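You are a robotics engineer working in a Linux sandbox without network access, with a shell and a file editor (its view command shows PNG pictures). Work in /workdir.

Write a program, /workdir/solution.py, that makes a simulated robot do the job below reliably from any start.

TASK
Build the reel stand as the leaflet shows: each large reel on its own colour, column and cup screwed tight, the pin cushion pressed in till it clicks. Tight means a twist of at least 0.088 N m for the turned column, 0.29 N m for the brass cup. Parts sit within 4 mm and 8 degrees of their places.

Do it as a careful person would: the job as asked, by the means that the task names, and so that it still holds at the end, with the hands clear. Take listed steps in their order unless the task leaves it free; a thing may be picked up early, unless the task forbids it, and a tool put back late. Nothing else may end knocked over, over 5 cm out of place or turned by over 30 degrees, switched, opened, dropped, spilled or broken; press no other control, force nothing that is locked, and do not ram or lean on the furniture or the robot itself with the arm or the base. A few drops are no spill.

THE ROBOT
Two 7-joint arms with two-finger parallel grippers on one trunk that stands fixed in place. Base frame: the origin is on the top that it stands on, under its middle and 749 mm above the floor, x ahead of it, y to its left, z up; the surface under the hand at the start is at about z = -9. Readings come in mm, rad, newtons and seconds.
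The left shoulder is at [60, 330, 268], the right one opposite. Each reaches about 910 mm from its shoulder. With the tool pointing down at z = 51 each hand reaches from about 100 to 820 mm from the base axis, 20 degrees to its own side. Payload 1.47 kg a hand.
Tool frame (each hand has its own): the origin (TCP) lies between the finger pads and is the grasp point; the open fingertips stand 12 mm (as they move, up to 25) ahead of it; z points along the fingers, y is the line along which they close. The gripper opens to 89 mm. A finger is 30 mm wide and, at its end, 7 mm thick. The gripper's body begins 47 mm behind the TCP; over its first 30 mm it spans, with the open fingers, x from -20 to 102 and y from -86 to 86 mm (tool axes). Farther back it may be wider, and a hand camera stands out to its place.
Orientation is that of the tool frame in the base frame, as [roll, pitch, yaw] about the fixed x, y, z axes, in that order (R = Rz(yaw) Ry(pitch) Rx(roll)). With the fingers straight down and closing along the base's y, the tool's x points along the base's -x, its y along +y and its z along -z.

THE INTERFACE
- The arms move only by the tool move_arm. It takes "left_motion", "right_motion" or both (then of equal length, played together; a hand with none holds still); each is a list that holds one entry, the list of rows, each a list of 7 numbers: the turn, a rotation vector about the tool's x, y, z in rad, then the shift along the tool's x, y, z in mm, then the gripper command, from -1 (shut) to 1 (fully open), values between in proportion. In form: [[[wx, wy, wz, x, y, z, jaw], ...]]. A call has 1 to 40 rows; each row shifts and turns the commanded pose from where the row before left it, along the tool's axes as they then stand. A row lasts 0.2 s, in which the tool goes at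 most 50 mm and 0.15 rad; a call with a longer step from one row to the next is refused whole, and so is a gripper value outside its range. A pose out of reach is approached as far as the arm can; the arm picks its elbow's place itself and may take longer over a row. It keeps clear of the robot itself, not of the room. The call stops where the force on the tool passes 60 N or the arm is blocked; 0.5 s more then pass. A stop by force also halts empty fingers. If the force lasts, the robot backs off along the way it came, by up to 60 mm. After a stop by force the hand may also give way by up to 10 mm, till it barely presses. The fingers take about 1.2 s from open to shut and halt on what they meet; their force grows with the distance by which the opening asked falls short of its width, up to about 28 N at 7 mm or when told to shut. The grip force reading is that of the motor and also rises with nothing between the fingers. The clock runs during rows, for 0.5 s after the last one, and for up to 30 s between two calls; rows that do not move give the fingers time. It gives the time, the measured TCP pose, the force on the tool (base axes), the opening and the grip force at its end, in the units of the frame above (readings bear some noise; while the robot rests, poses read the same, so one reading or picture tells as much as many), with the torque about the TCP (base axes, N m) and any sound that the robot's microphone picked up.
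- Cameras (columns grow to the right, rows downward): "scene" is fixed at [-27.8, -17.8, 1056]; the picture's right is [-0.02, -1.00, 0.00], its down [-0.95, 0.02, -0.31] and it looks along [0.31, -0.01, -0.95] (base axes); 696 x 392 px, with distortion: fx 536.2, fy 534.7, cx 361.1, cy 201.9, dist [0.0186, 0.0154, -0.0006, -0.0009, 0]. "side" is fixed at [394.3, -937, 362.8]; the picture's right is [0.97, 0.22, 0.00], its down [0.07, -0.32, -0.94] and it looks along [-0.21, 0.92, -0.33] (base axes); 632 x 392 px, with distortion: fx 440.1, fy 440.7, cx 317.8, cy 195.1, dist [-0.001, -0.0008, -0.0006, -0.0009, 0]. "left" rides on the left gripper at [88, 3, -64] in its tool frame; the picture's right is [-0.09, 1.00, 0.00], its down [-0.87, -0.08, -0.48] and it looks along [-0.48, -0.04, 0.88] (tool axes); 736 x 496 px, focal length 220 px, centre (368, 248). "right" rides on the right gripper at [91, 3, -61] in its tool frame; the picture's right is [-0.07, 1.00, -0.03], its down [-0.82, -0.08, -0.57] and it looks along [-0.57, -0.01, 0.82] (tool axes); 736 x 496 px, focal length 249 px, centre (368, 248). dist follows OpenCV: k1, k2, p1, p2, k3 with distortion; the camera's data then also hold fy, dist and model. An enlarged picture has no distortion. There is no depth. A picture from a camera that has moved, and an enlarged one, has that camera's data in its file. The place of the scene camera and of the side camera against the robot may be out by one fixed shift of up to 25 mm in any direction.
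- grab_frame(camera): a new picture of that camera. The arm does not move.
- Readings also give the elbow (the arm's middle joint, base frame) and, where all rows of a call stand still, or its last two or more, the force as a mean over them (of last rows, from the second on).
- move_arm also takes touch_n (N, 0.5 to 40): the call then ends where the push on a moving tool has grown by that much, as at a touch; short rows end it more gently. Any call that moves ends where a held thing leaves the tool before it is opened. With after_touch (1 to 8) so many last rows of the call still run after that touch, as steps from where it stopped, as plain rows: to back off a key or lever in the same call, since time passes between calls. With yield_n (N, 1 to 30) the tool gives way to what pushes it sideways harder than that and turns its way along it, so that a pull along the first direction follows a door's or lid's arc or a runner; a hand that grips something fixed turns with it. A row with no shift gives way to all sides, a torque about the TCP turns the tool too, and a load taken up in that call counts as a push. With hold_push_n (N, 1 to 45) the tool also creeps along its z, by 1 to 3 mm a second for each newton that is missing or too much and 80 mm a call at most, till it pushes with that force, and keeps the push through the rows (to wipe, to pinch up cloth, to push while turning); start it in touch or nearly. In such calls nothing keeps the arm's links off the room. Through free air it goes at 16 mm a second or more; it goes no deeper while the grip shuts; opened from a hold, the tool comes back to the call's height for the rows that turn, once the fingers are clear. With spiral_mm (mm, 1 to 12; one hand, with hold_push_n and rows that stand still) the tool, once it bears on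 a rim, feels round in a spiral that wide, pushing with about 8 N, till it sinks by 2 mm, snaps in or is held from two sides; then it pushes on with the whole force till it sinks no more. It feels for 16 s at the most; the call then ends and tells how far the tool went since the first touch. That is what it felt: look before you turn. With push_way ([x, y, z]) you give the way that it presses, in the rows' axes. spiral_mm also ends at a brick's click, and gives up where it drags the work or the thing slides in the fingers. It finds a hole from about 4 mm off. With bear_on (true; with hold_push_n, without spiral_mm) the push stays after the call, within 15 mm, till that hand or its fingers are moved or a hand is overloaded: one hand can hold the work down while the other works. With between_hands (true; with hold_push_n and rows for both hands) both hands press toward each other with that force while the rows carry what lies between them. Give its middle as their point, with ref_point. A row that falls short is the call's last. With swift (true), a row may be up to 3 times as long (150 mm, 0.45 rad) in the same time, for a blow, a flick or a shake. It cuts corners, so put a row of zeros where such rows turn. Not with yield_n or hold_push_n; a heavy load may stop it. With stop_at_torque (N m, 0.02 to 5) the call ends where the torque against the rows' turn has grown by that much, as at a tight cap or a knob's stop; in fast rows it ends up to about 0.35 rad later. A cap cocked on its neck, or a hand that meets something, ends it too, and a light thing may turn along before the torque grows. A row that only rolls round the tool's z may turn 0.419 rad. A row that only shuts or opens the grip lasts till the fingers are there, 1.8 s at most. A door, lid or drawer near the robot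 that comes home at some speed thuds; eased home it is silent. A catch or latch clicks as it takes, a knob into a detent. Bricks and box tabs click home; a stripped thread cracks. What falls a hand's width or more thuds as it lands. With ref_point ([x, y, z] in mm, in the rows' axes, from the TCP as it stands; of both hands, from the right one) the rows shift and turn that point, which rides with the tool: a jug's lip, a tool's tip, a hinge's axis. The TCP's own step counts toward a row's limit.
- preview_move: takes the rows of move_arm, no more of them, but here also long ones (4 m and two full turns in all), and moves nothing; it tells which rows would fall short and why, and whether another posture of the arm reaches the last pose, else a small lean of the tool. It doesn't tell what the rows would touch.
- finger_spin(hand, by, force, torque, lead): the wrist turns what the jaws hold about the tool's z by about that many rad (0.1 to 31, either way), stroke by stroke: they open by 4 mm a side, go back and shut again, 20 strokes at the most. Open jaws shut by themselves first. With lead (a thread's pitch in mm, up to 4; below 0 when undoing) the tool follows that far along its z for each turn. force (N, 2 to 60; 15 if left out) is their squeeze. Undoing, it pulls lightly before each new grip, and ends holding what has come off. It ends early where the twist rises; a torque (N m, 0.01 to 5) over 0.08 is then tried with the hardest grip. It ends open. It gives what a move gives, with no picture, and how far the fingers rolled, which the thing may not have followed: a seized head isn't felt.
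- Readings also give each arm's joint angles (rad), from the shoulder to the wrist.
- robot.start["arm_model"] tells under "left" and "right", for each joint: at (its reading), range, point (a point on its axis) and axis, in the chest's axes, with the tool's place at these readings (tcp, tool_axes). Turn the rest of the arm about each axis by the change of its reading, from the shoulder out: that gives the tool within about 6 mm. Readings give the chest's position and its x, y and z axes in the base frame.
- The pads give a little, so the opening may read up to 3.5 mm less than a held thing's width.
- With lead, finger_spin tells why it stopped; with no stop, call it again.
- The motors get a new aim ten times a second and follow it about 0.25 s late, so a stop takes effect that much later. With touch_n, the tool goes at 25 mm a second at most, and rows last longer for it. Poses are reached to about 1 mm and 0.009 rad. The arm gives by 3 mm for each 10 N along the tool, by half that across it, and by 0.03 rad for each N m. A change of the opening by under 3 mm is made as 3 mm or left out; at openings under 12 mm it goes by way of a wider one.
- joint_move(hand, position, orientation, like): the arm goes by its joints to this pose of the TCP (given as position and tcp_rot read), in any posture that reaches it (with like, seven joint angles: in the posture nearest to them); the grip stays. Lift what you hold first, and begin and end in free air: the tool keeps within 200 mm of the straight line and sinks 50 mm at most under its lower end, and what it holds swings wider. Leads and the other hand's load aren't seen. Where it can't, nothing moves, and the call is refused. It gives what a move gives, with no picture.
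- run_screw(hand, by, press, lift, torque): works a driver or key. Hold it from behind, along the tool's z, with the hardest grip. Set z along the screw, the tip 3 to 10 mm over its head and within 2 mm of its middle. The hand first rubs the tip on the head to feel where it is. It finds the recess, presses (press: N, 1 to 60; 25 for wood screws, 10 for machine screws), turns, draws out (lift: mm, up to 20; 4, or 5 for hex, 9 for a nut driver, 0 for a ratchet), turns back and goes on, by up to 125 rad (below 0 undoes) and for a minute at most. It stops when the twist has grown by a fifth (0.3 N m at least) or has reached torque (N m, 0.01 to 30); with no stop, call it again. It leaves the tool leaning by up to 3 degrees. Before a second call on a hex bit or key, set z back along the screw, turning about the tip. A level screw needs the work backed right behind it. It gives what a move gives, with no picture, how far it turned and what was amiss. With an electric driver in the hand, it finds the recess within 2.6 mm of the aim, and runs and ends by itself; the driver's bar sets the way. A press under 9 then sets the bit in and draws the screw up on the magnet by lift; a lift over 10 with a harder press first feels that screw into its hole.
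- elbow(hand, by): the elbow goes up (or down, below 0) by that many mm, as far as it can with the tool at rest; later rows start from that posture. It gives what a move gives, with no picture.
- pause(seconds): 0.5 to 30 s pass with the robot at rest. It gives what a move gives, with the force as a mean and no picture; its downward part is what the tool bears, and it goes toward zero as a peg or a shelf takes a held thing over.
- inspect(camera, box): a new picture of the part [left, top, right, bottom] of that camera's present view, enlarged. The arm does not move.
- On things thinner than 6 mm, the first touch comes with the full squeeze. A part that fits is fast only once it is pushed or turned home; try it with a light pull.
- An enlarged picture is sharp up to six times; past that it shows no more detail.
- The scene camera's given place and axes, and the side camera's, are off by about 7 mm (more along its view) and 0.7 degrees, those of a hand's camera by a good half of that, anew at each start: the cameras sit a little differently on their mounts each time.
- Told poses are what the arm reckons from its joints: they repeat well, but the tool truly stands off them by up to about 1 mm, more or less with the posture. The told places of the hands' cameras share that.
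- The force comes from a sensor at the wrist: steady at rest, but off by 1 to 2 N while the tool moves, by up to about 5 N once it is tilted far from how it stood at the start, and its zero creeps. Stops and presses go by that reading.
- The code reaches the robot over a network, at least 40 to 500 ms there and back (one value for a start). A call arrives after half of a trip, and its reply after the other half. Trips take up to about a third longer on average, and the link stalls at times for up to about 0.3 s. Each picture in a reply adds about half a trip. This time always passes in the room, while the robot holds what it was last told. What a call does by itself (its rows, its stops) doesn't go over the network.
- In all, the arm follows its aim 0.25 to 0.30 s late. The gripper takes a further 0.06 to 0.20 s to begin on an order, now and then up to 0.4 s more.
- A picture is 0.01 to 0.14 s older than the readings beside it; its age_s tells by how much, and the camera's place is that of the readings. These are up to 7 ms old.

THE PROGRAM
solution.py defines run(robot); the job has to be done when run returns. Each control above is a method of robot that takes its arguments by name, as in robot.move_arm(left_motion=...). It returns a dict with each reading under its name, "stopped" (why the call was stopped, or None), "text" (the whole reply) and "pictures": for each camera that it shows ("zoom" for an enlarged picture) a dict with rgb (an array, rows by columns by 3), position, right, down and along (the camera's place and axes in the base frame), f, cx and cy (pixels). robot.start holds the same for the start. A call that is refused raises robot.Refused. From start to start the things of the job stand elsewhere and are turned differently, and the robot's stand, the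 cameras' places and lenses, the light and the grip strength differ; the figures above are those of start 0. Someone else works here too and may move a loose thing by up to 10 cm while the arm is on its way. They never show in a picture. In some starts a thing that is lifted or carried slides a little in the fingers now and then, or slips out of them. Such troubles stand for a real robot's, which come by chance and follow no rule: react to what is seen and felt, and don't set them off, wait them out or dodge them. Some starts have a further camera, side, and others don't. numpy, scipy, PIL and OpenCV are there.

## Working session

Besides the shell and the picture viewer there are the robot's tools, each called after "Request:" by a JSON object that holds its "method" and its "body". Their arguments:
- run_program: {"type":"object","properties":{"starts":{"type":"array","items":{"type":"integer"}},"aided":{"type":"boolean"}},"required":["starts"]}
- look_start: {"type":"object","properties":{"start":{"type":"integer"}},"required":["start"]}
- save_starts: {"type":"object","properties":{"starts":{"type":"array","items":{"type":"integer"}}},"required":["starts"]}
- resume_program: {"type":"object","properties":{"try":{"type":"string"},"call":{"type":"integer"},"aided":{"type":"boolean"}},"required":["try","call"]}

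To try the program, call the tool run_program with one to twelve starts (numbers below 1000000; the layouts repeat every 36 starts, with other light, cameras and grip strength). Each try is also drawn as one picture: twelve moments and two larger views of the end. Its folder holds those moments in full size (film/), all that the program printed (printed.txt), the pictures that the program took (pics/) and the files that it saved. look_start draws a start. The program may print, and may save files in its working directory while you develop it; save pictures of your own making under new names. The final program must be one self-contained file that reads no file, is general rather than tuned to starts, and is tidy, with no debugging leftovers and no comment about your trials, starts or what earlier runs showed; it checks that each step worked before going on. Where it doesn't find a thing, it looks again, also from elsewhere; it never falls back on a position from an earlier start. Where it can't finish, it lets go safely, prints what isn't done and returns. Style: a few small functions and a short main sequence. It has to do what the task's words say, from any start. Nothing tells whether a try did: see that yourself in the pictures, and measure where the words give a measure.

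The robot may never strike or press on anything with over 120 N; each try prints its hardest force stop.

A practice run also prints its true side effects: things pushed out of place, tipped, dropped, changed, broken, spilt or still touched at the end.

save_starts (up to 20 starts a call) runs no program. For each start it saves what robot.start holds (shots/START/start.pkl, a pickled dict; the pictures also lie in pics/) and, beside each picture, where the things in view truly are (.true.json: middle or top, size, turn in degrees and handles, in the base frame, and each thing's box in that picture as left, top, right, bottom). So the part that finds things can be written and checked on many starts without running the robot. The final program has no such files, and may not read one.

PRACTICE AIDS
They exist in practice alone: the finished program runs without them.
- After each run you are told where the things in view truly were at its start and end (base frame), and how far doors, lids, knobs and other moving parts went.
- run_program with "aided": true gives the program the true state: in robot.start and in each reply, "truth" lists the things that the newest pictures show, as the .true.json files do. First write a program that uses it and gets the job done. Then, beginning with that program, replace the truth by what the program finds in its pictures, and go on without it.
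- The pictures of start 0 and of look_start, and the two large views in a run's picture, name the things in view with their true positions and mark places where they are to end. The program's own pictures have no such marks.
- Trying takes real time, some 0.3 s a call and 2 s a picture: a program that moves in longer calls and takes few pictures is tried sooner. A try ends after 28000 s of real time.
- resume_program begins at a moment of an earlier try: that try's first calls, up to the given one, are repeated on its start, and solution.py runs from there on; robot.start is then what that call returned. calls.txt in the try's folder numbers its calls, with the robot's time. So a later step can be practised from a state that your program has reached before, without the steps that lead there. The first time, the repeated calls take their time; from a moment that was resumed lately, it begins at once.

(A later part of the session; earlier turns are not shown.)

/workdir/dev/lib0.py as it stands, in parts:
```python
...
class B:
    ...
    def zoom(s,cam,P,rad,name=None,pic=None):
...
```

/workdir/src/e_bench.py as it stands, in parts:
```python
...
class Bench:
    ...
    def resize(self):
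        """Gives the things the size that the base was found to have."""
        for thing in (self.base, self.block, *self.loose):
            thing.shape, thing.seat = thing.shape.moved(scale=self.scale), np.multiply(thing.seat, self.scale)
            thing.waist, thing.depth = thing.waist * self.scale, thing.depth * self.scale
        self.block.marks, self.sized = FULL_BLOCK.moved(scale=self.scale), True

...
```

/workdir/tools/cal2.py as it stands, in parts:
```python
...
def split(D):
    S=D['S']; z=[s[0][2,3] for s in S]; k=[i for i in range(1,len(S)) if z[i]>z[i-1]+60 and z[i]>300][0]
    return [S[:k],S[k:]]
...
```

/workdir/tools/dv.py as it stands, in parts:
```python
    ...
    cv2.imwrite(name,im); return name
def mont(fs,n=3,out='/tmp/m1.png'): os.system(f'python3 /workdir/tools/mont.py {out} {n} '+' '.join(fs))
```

View /workdir/runs/078_start395/film.png

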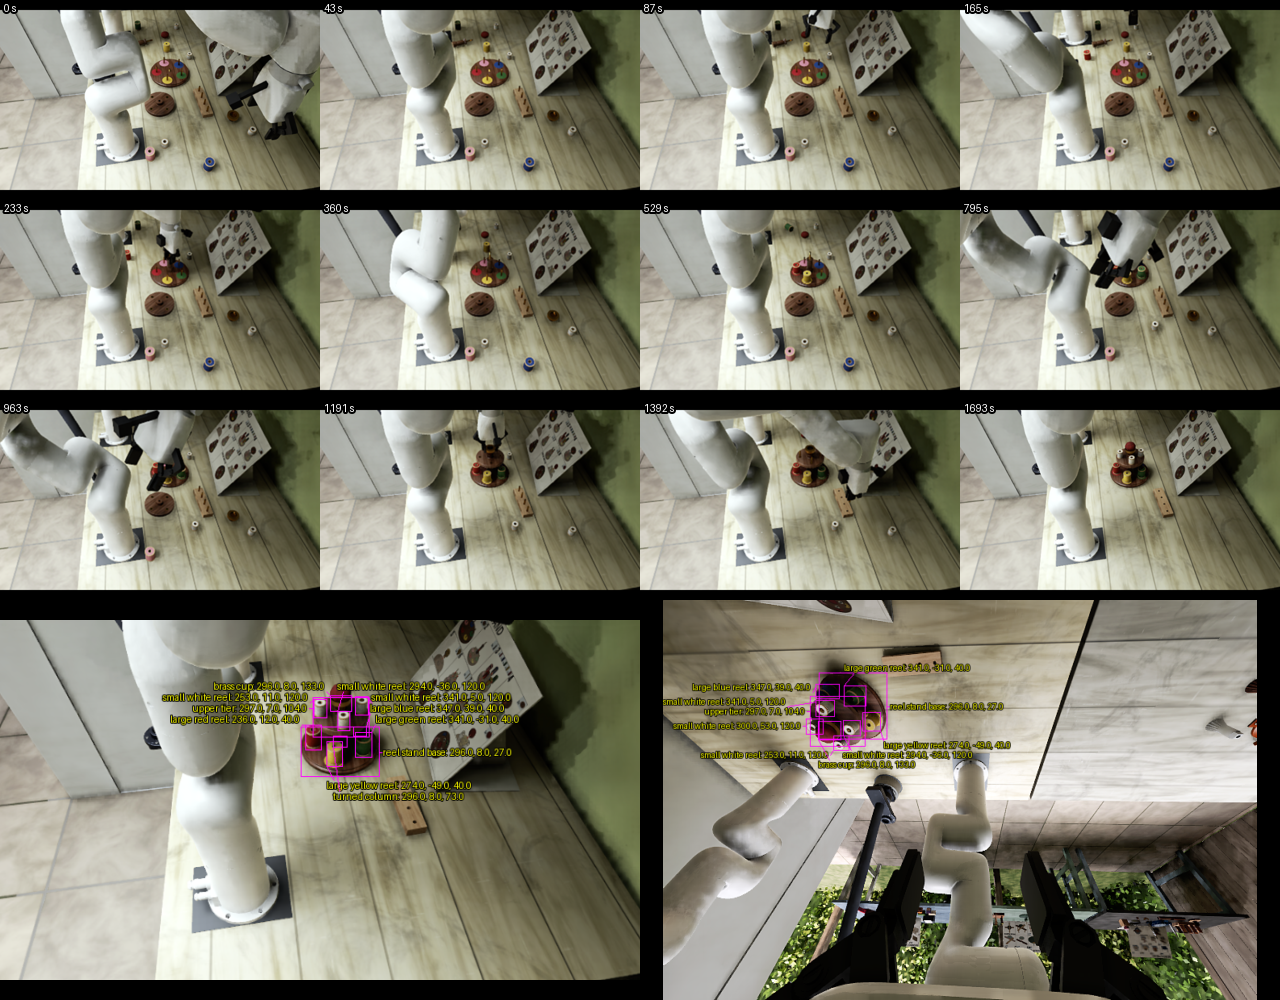

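View /workdir/runs/078_start391/film.png

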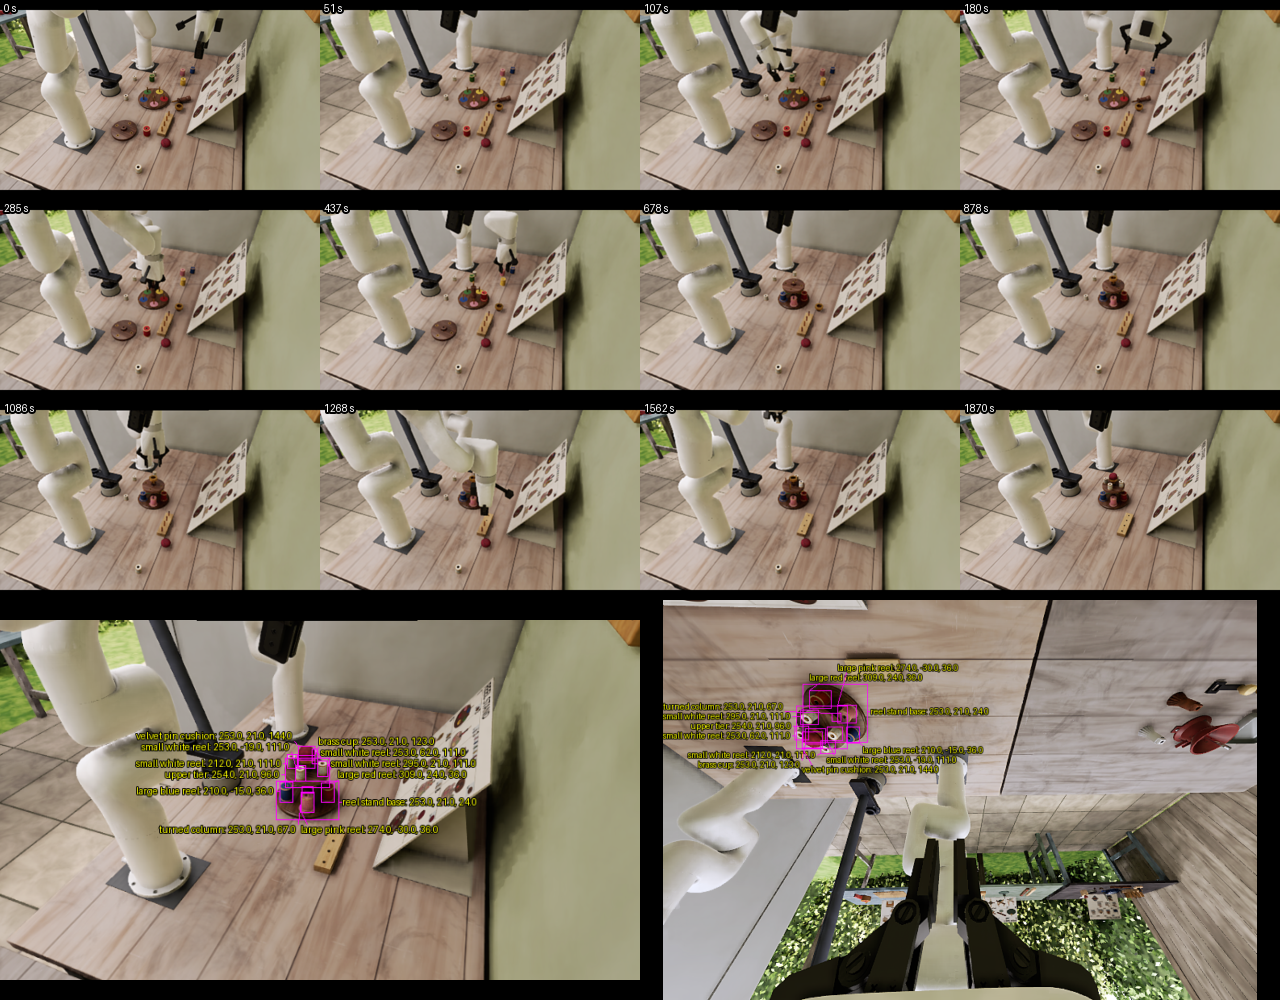

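```bash
cd /workdir; cmp solution.py final_78.py && cmp solution.py runs/078_start391/solution.py && echo same; for d in runs/078_start*; do echo $d $(ls $d/pics/*zoom.png | sort -t/ -k4 -n | tail -2); done
```

```text
same
runs/078_start389 runs/078_start389/pics/914_zoom.png runs/078_start389/pics/915_zoom.png
runs/078_start390 runs/078_start390/pics/947_zoom.png runs/078_start390/pics/948_zoom.png
runs/078_start391 runs/078_start391/pics/1194_zoom.png runs/078_start391/pics/1195_zoom.png
runs/078_start392 runs/078_start392/pics/865_zoom.png runs/078_start392/pics/866_zoom.png
runs/078_start393 runs/078_start393/pics/856_zoom.png runs/078_start393/pics/857_zoom.png
runs/078_start394 runs/078_start394/pics/929_zoom.png runs/078_start394/pics/930_zoom.png
runs/078_start395 runs/078_start395/pics/1118_zoom.png runs/078_start395/pics/1119_zoom.png
runs/078_start396 runs/078_start396/pics/1033_zoom.png runs/078_start396/pics/1034_zoom.png
runs/078_start397 runs/078_start397/pics/887_zoom.png runs/078_start397/pics/888_zoom.png
runs/078_start416 runs/078_start416/pics/1066_zoom.png runs/078_start416/pics/1067_zoom.png
```

```bash
cd /workdir; cat > /tmp/m.py <<'E'
import glob,cv2,numpy as np,os
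def z(s): return sorted(glob.glob(f'runs/078_start{s}/pics/*zoom.png'),key=lambda p:int(os.path.basename(p).split('_')[0]))
def tile(p,t):
    im=cv2.imread(p); k=270/max(im.shape[:2]); im=cv2.resize(im,None,fx=k,fy=k,interpolation=cv2.INTER_AREA); o=np.zeros((270,270,3),np.uint8); o[:im.shape[0],:im.shape[1]]=im[:270,:270]
    cv2.putText(o,t,(3,14),0,.5,(255,0,255),1); return o
T=[tile(z(s)[-2],str(s)) for s in (416,389,390,391,392,393,394,395,396,397)]
T+=[tile(z(391)[-k],'391 reel') for k in (1,4,7,10)]+[tile(z(395)[-k],'395') for k in (3,5,6,8,11,14)]
cv2.imwrite('/tmp/m1.png',np.vstack([np.hstack(T[i:i+5]) for i in range(0,20,5)]))
E
python3 /tmp/m.py
```

```text
(no output)
```

View /tmp/m1.png

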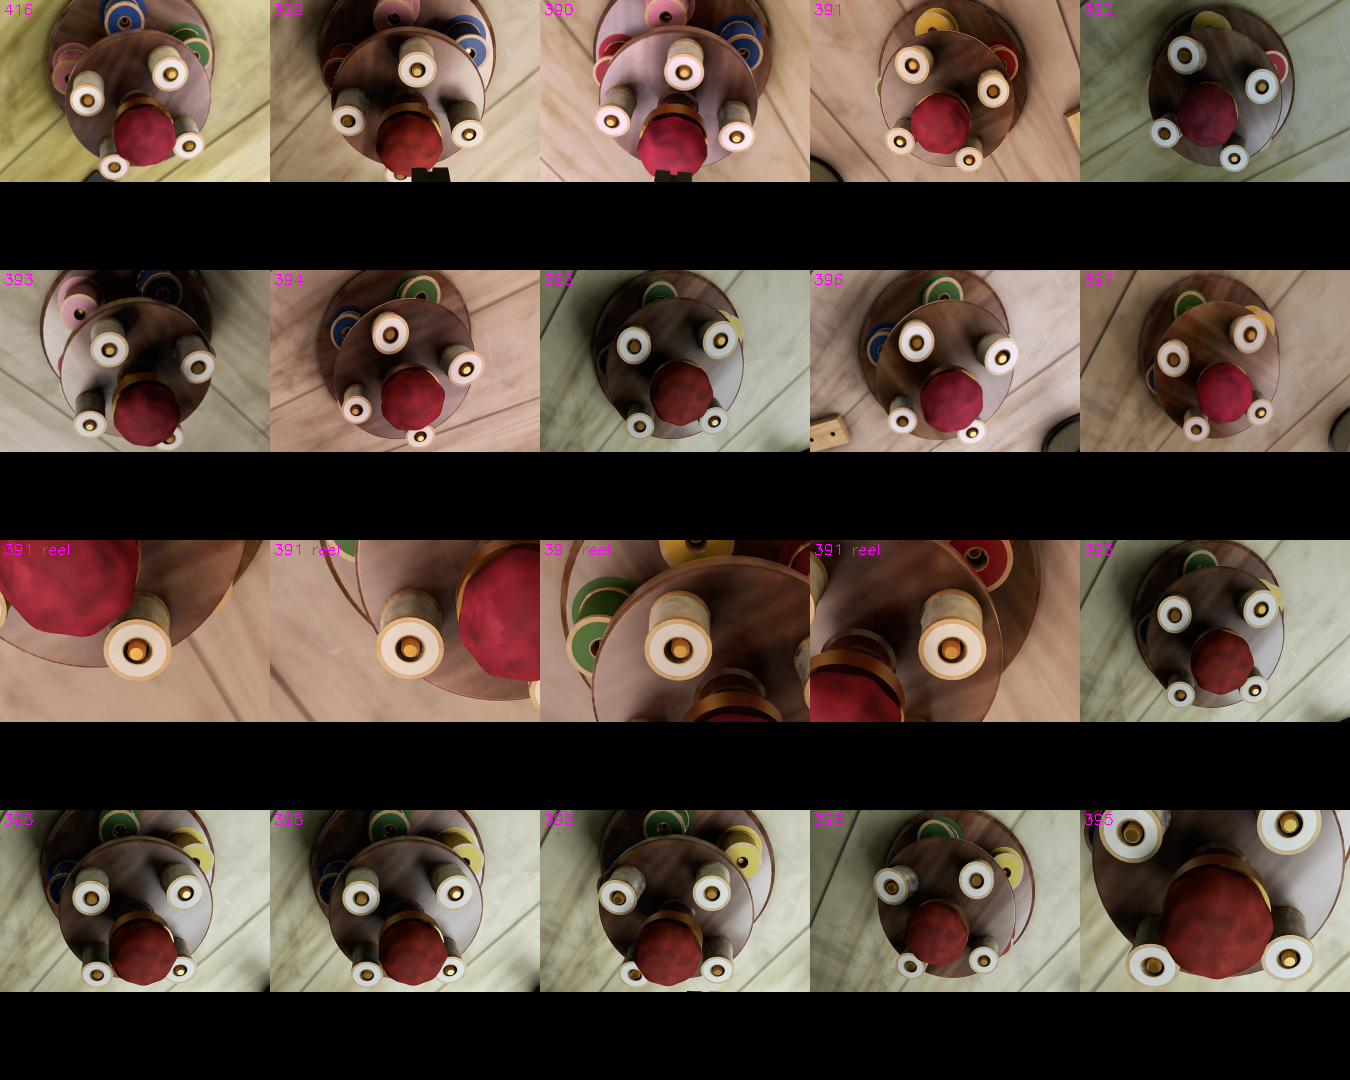

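```bash
cd /workdir; cat >> /tmp/m.py <<'E'
Z=z(395); Z=Z[-100:-14]; Z=[Z[int(i)] for i in np.linspace(0,len(Z)-1,30)]
T=[tile(p,os.path.basename(p))[:185] for p in Z]
cv2.imwrite('/tmp/m1.png',np.vstack([np.hstack(T[i:i+5]) for i in range(0,30,5)]))
E
python3 /tmp/m.py; cat src/b_shapes.py src/c_vision.py | grep -n "#" | cut -c1-170; grep -n "#\|print" src/f_find.py | cut -c1-170; grep -nE "open\(|pickle|imwrite|truth|start [0-9]|trial|TODO|sleep" solution.py
```

```text
2:# ---------------------------------------------------------------- shapes
131:# ---------------------------------------------------------------- seeing
143:        self.hand, self.screens = [], []  # shapes with their poses, which may hide what is looked for
222:        wanted -= 0.8 * wanted.mean()  # grain that runs all one way earns little
306:        best[abs(np.sin(yaws - yaws[cell])) < 0.15] *= 0.85  # so that a seam in the table does not take every place
3:# ---------------------------------------------------------------- finding things
28:        reds[0] += 0.3 * bench.sized  # the spot known as the red one may be covered by now
160:    afresh = sought.lay is None and bench.surveys % 2 == 0  # it may have lain there unnoticed from the first
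174:    def colour(one):  # of the thread as well as the label, which glare may pale
183:    costs = np.log1p((gaps / 0.15) ** 2)  # levels off, so that a false sighting does not break up a good match
```

View /tmp/m1.png

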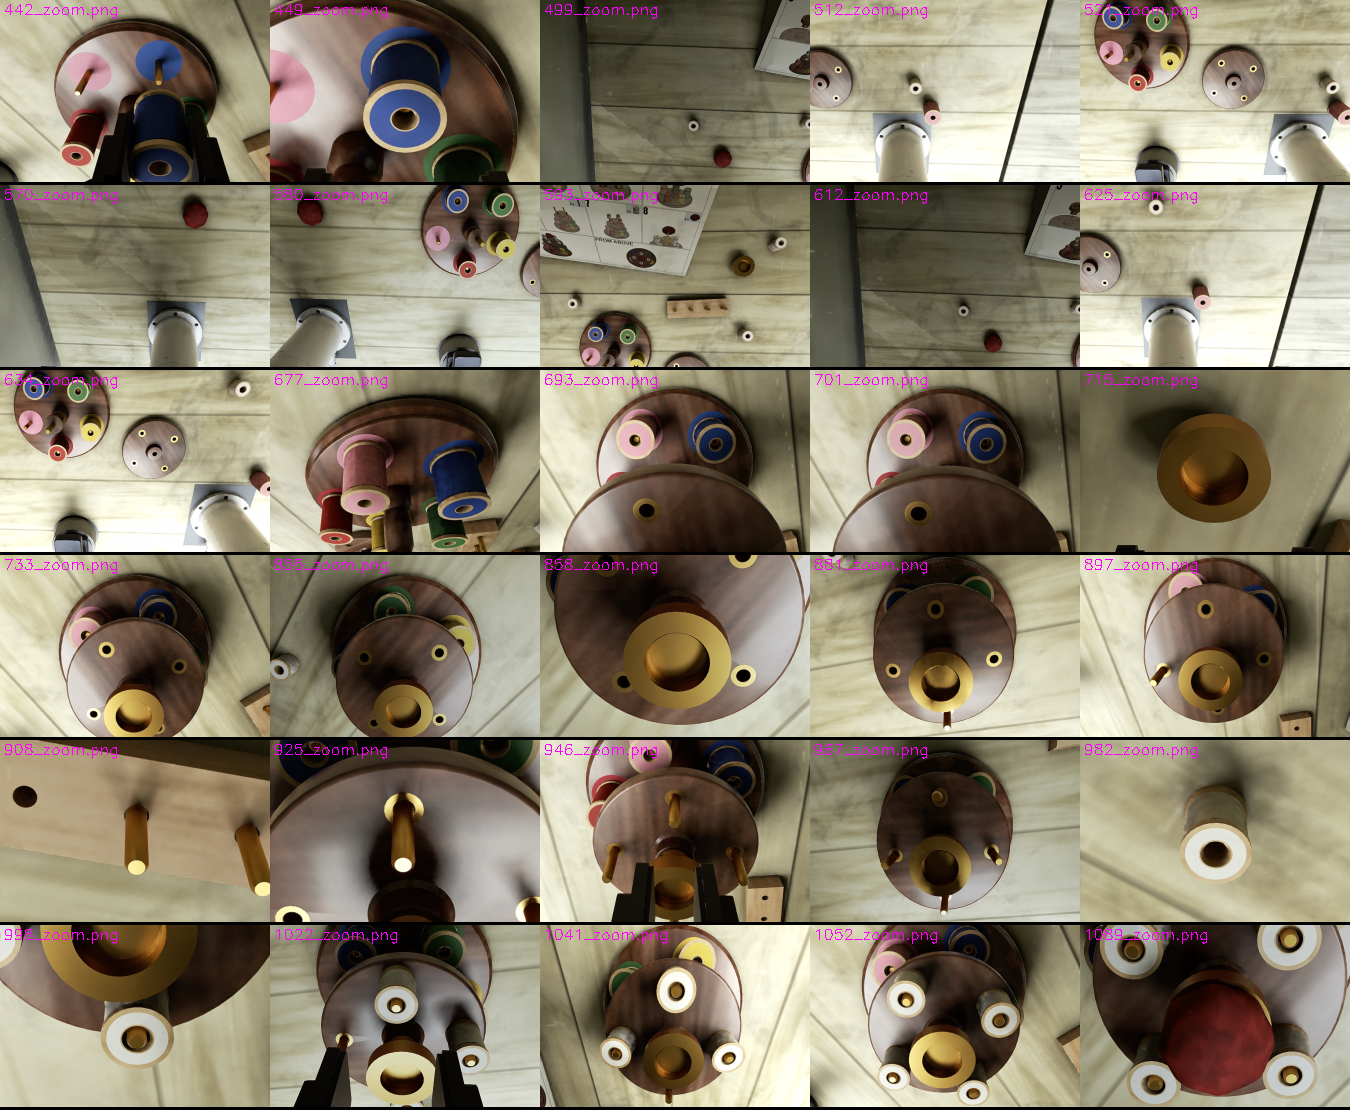

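```bash
cd /workdir; for d in runs/078_start*; do cmp solution.py $d/solution.py || echo DIFF $d; done; wc -l solution.py; grep -cE "open\(|pickle|imwrite|truth" solution.py; grep -v "is built" runs/078_start*/printed.txt | cut -c10-130
```

```text
1577 solution.py
0
start390/printed.txt:large reel: the fingers did not get hold
start391/printed.txt:small reel: the fingers did not get hold
start391/printed.txt:small reel: no hand can get at the small reel's place
start394/printed.txt:tier: the tier does not go home
start395/printed.txt:large reel: stopped (left hand): the held thing left the tool; the commanded pose is now the measure
start395/printed.txt:large reel: the fingers were held up on their way
start395/printed.txt:large reel: the fingers were held up on their way
start395/printed.txt:large reel: no hand can get at the large reel
start396/printed.txt:large reel: the fingers did not get hold
start397/printed.txt:small reel: stopped in row 6 (right hand): the held thing left the tool; the commanded pose is now t
start397/printed.txt:small reel: stopped in row 1 (right hand): the held thing left the tool; the commanded pose is now t
start416/printed.txt:small reel: the small reel does not go home
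```

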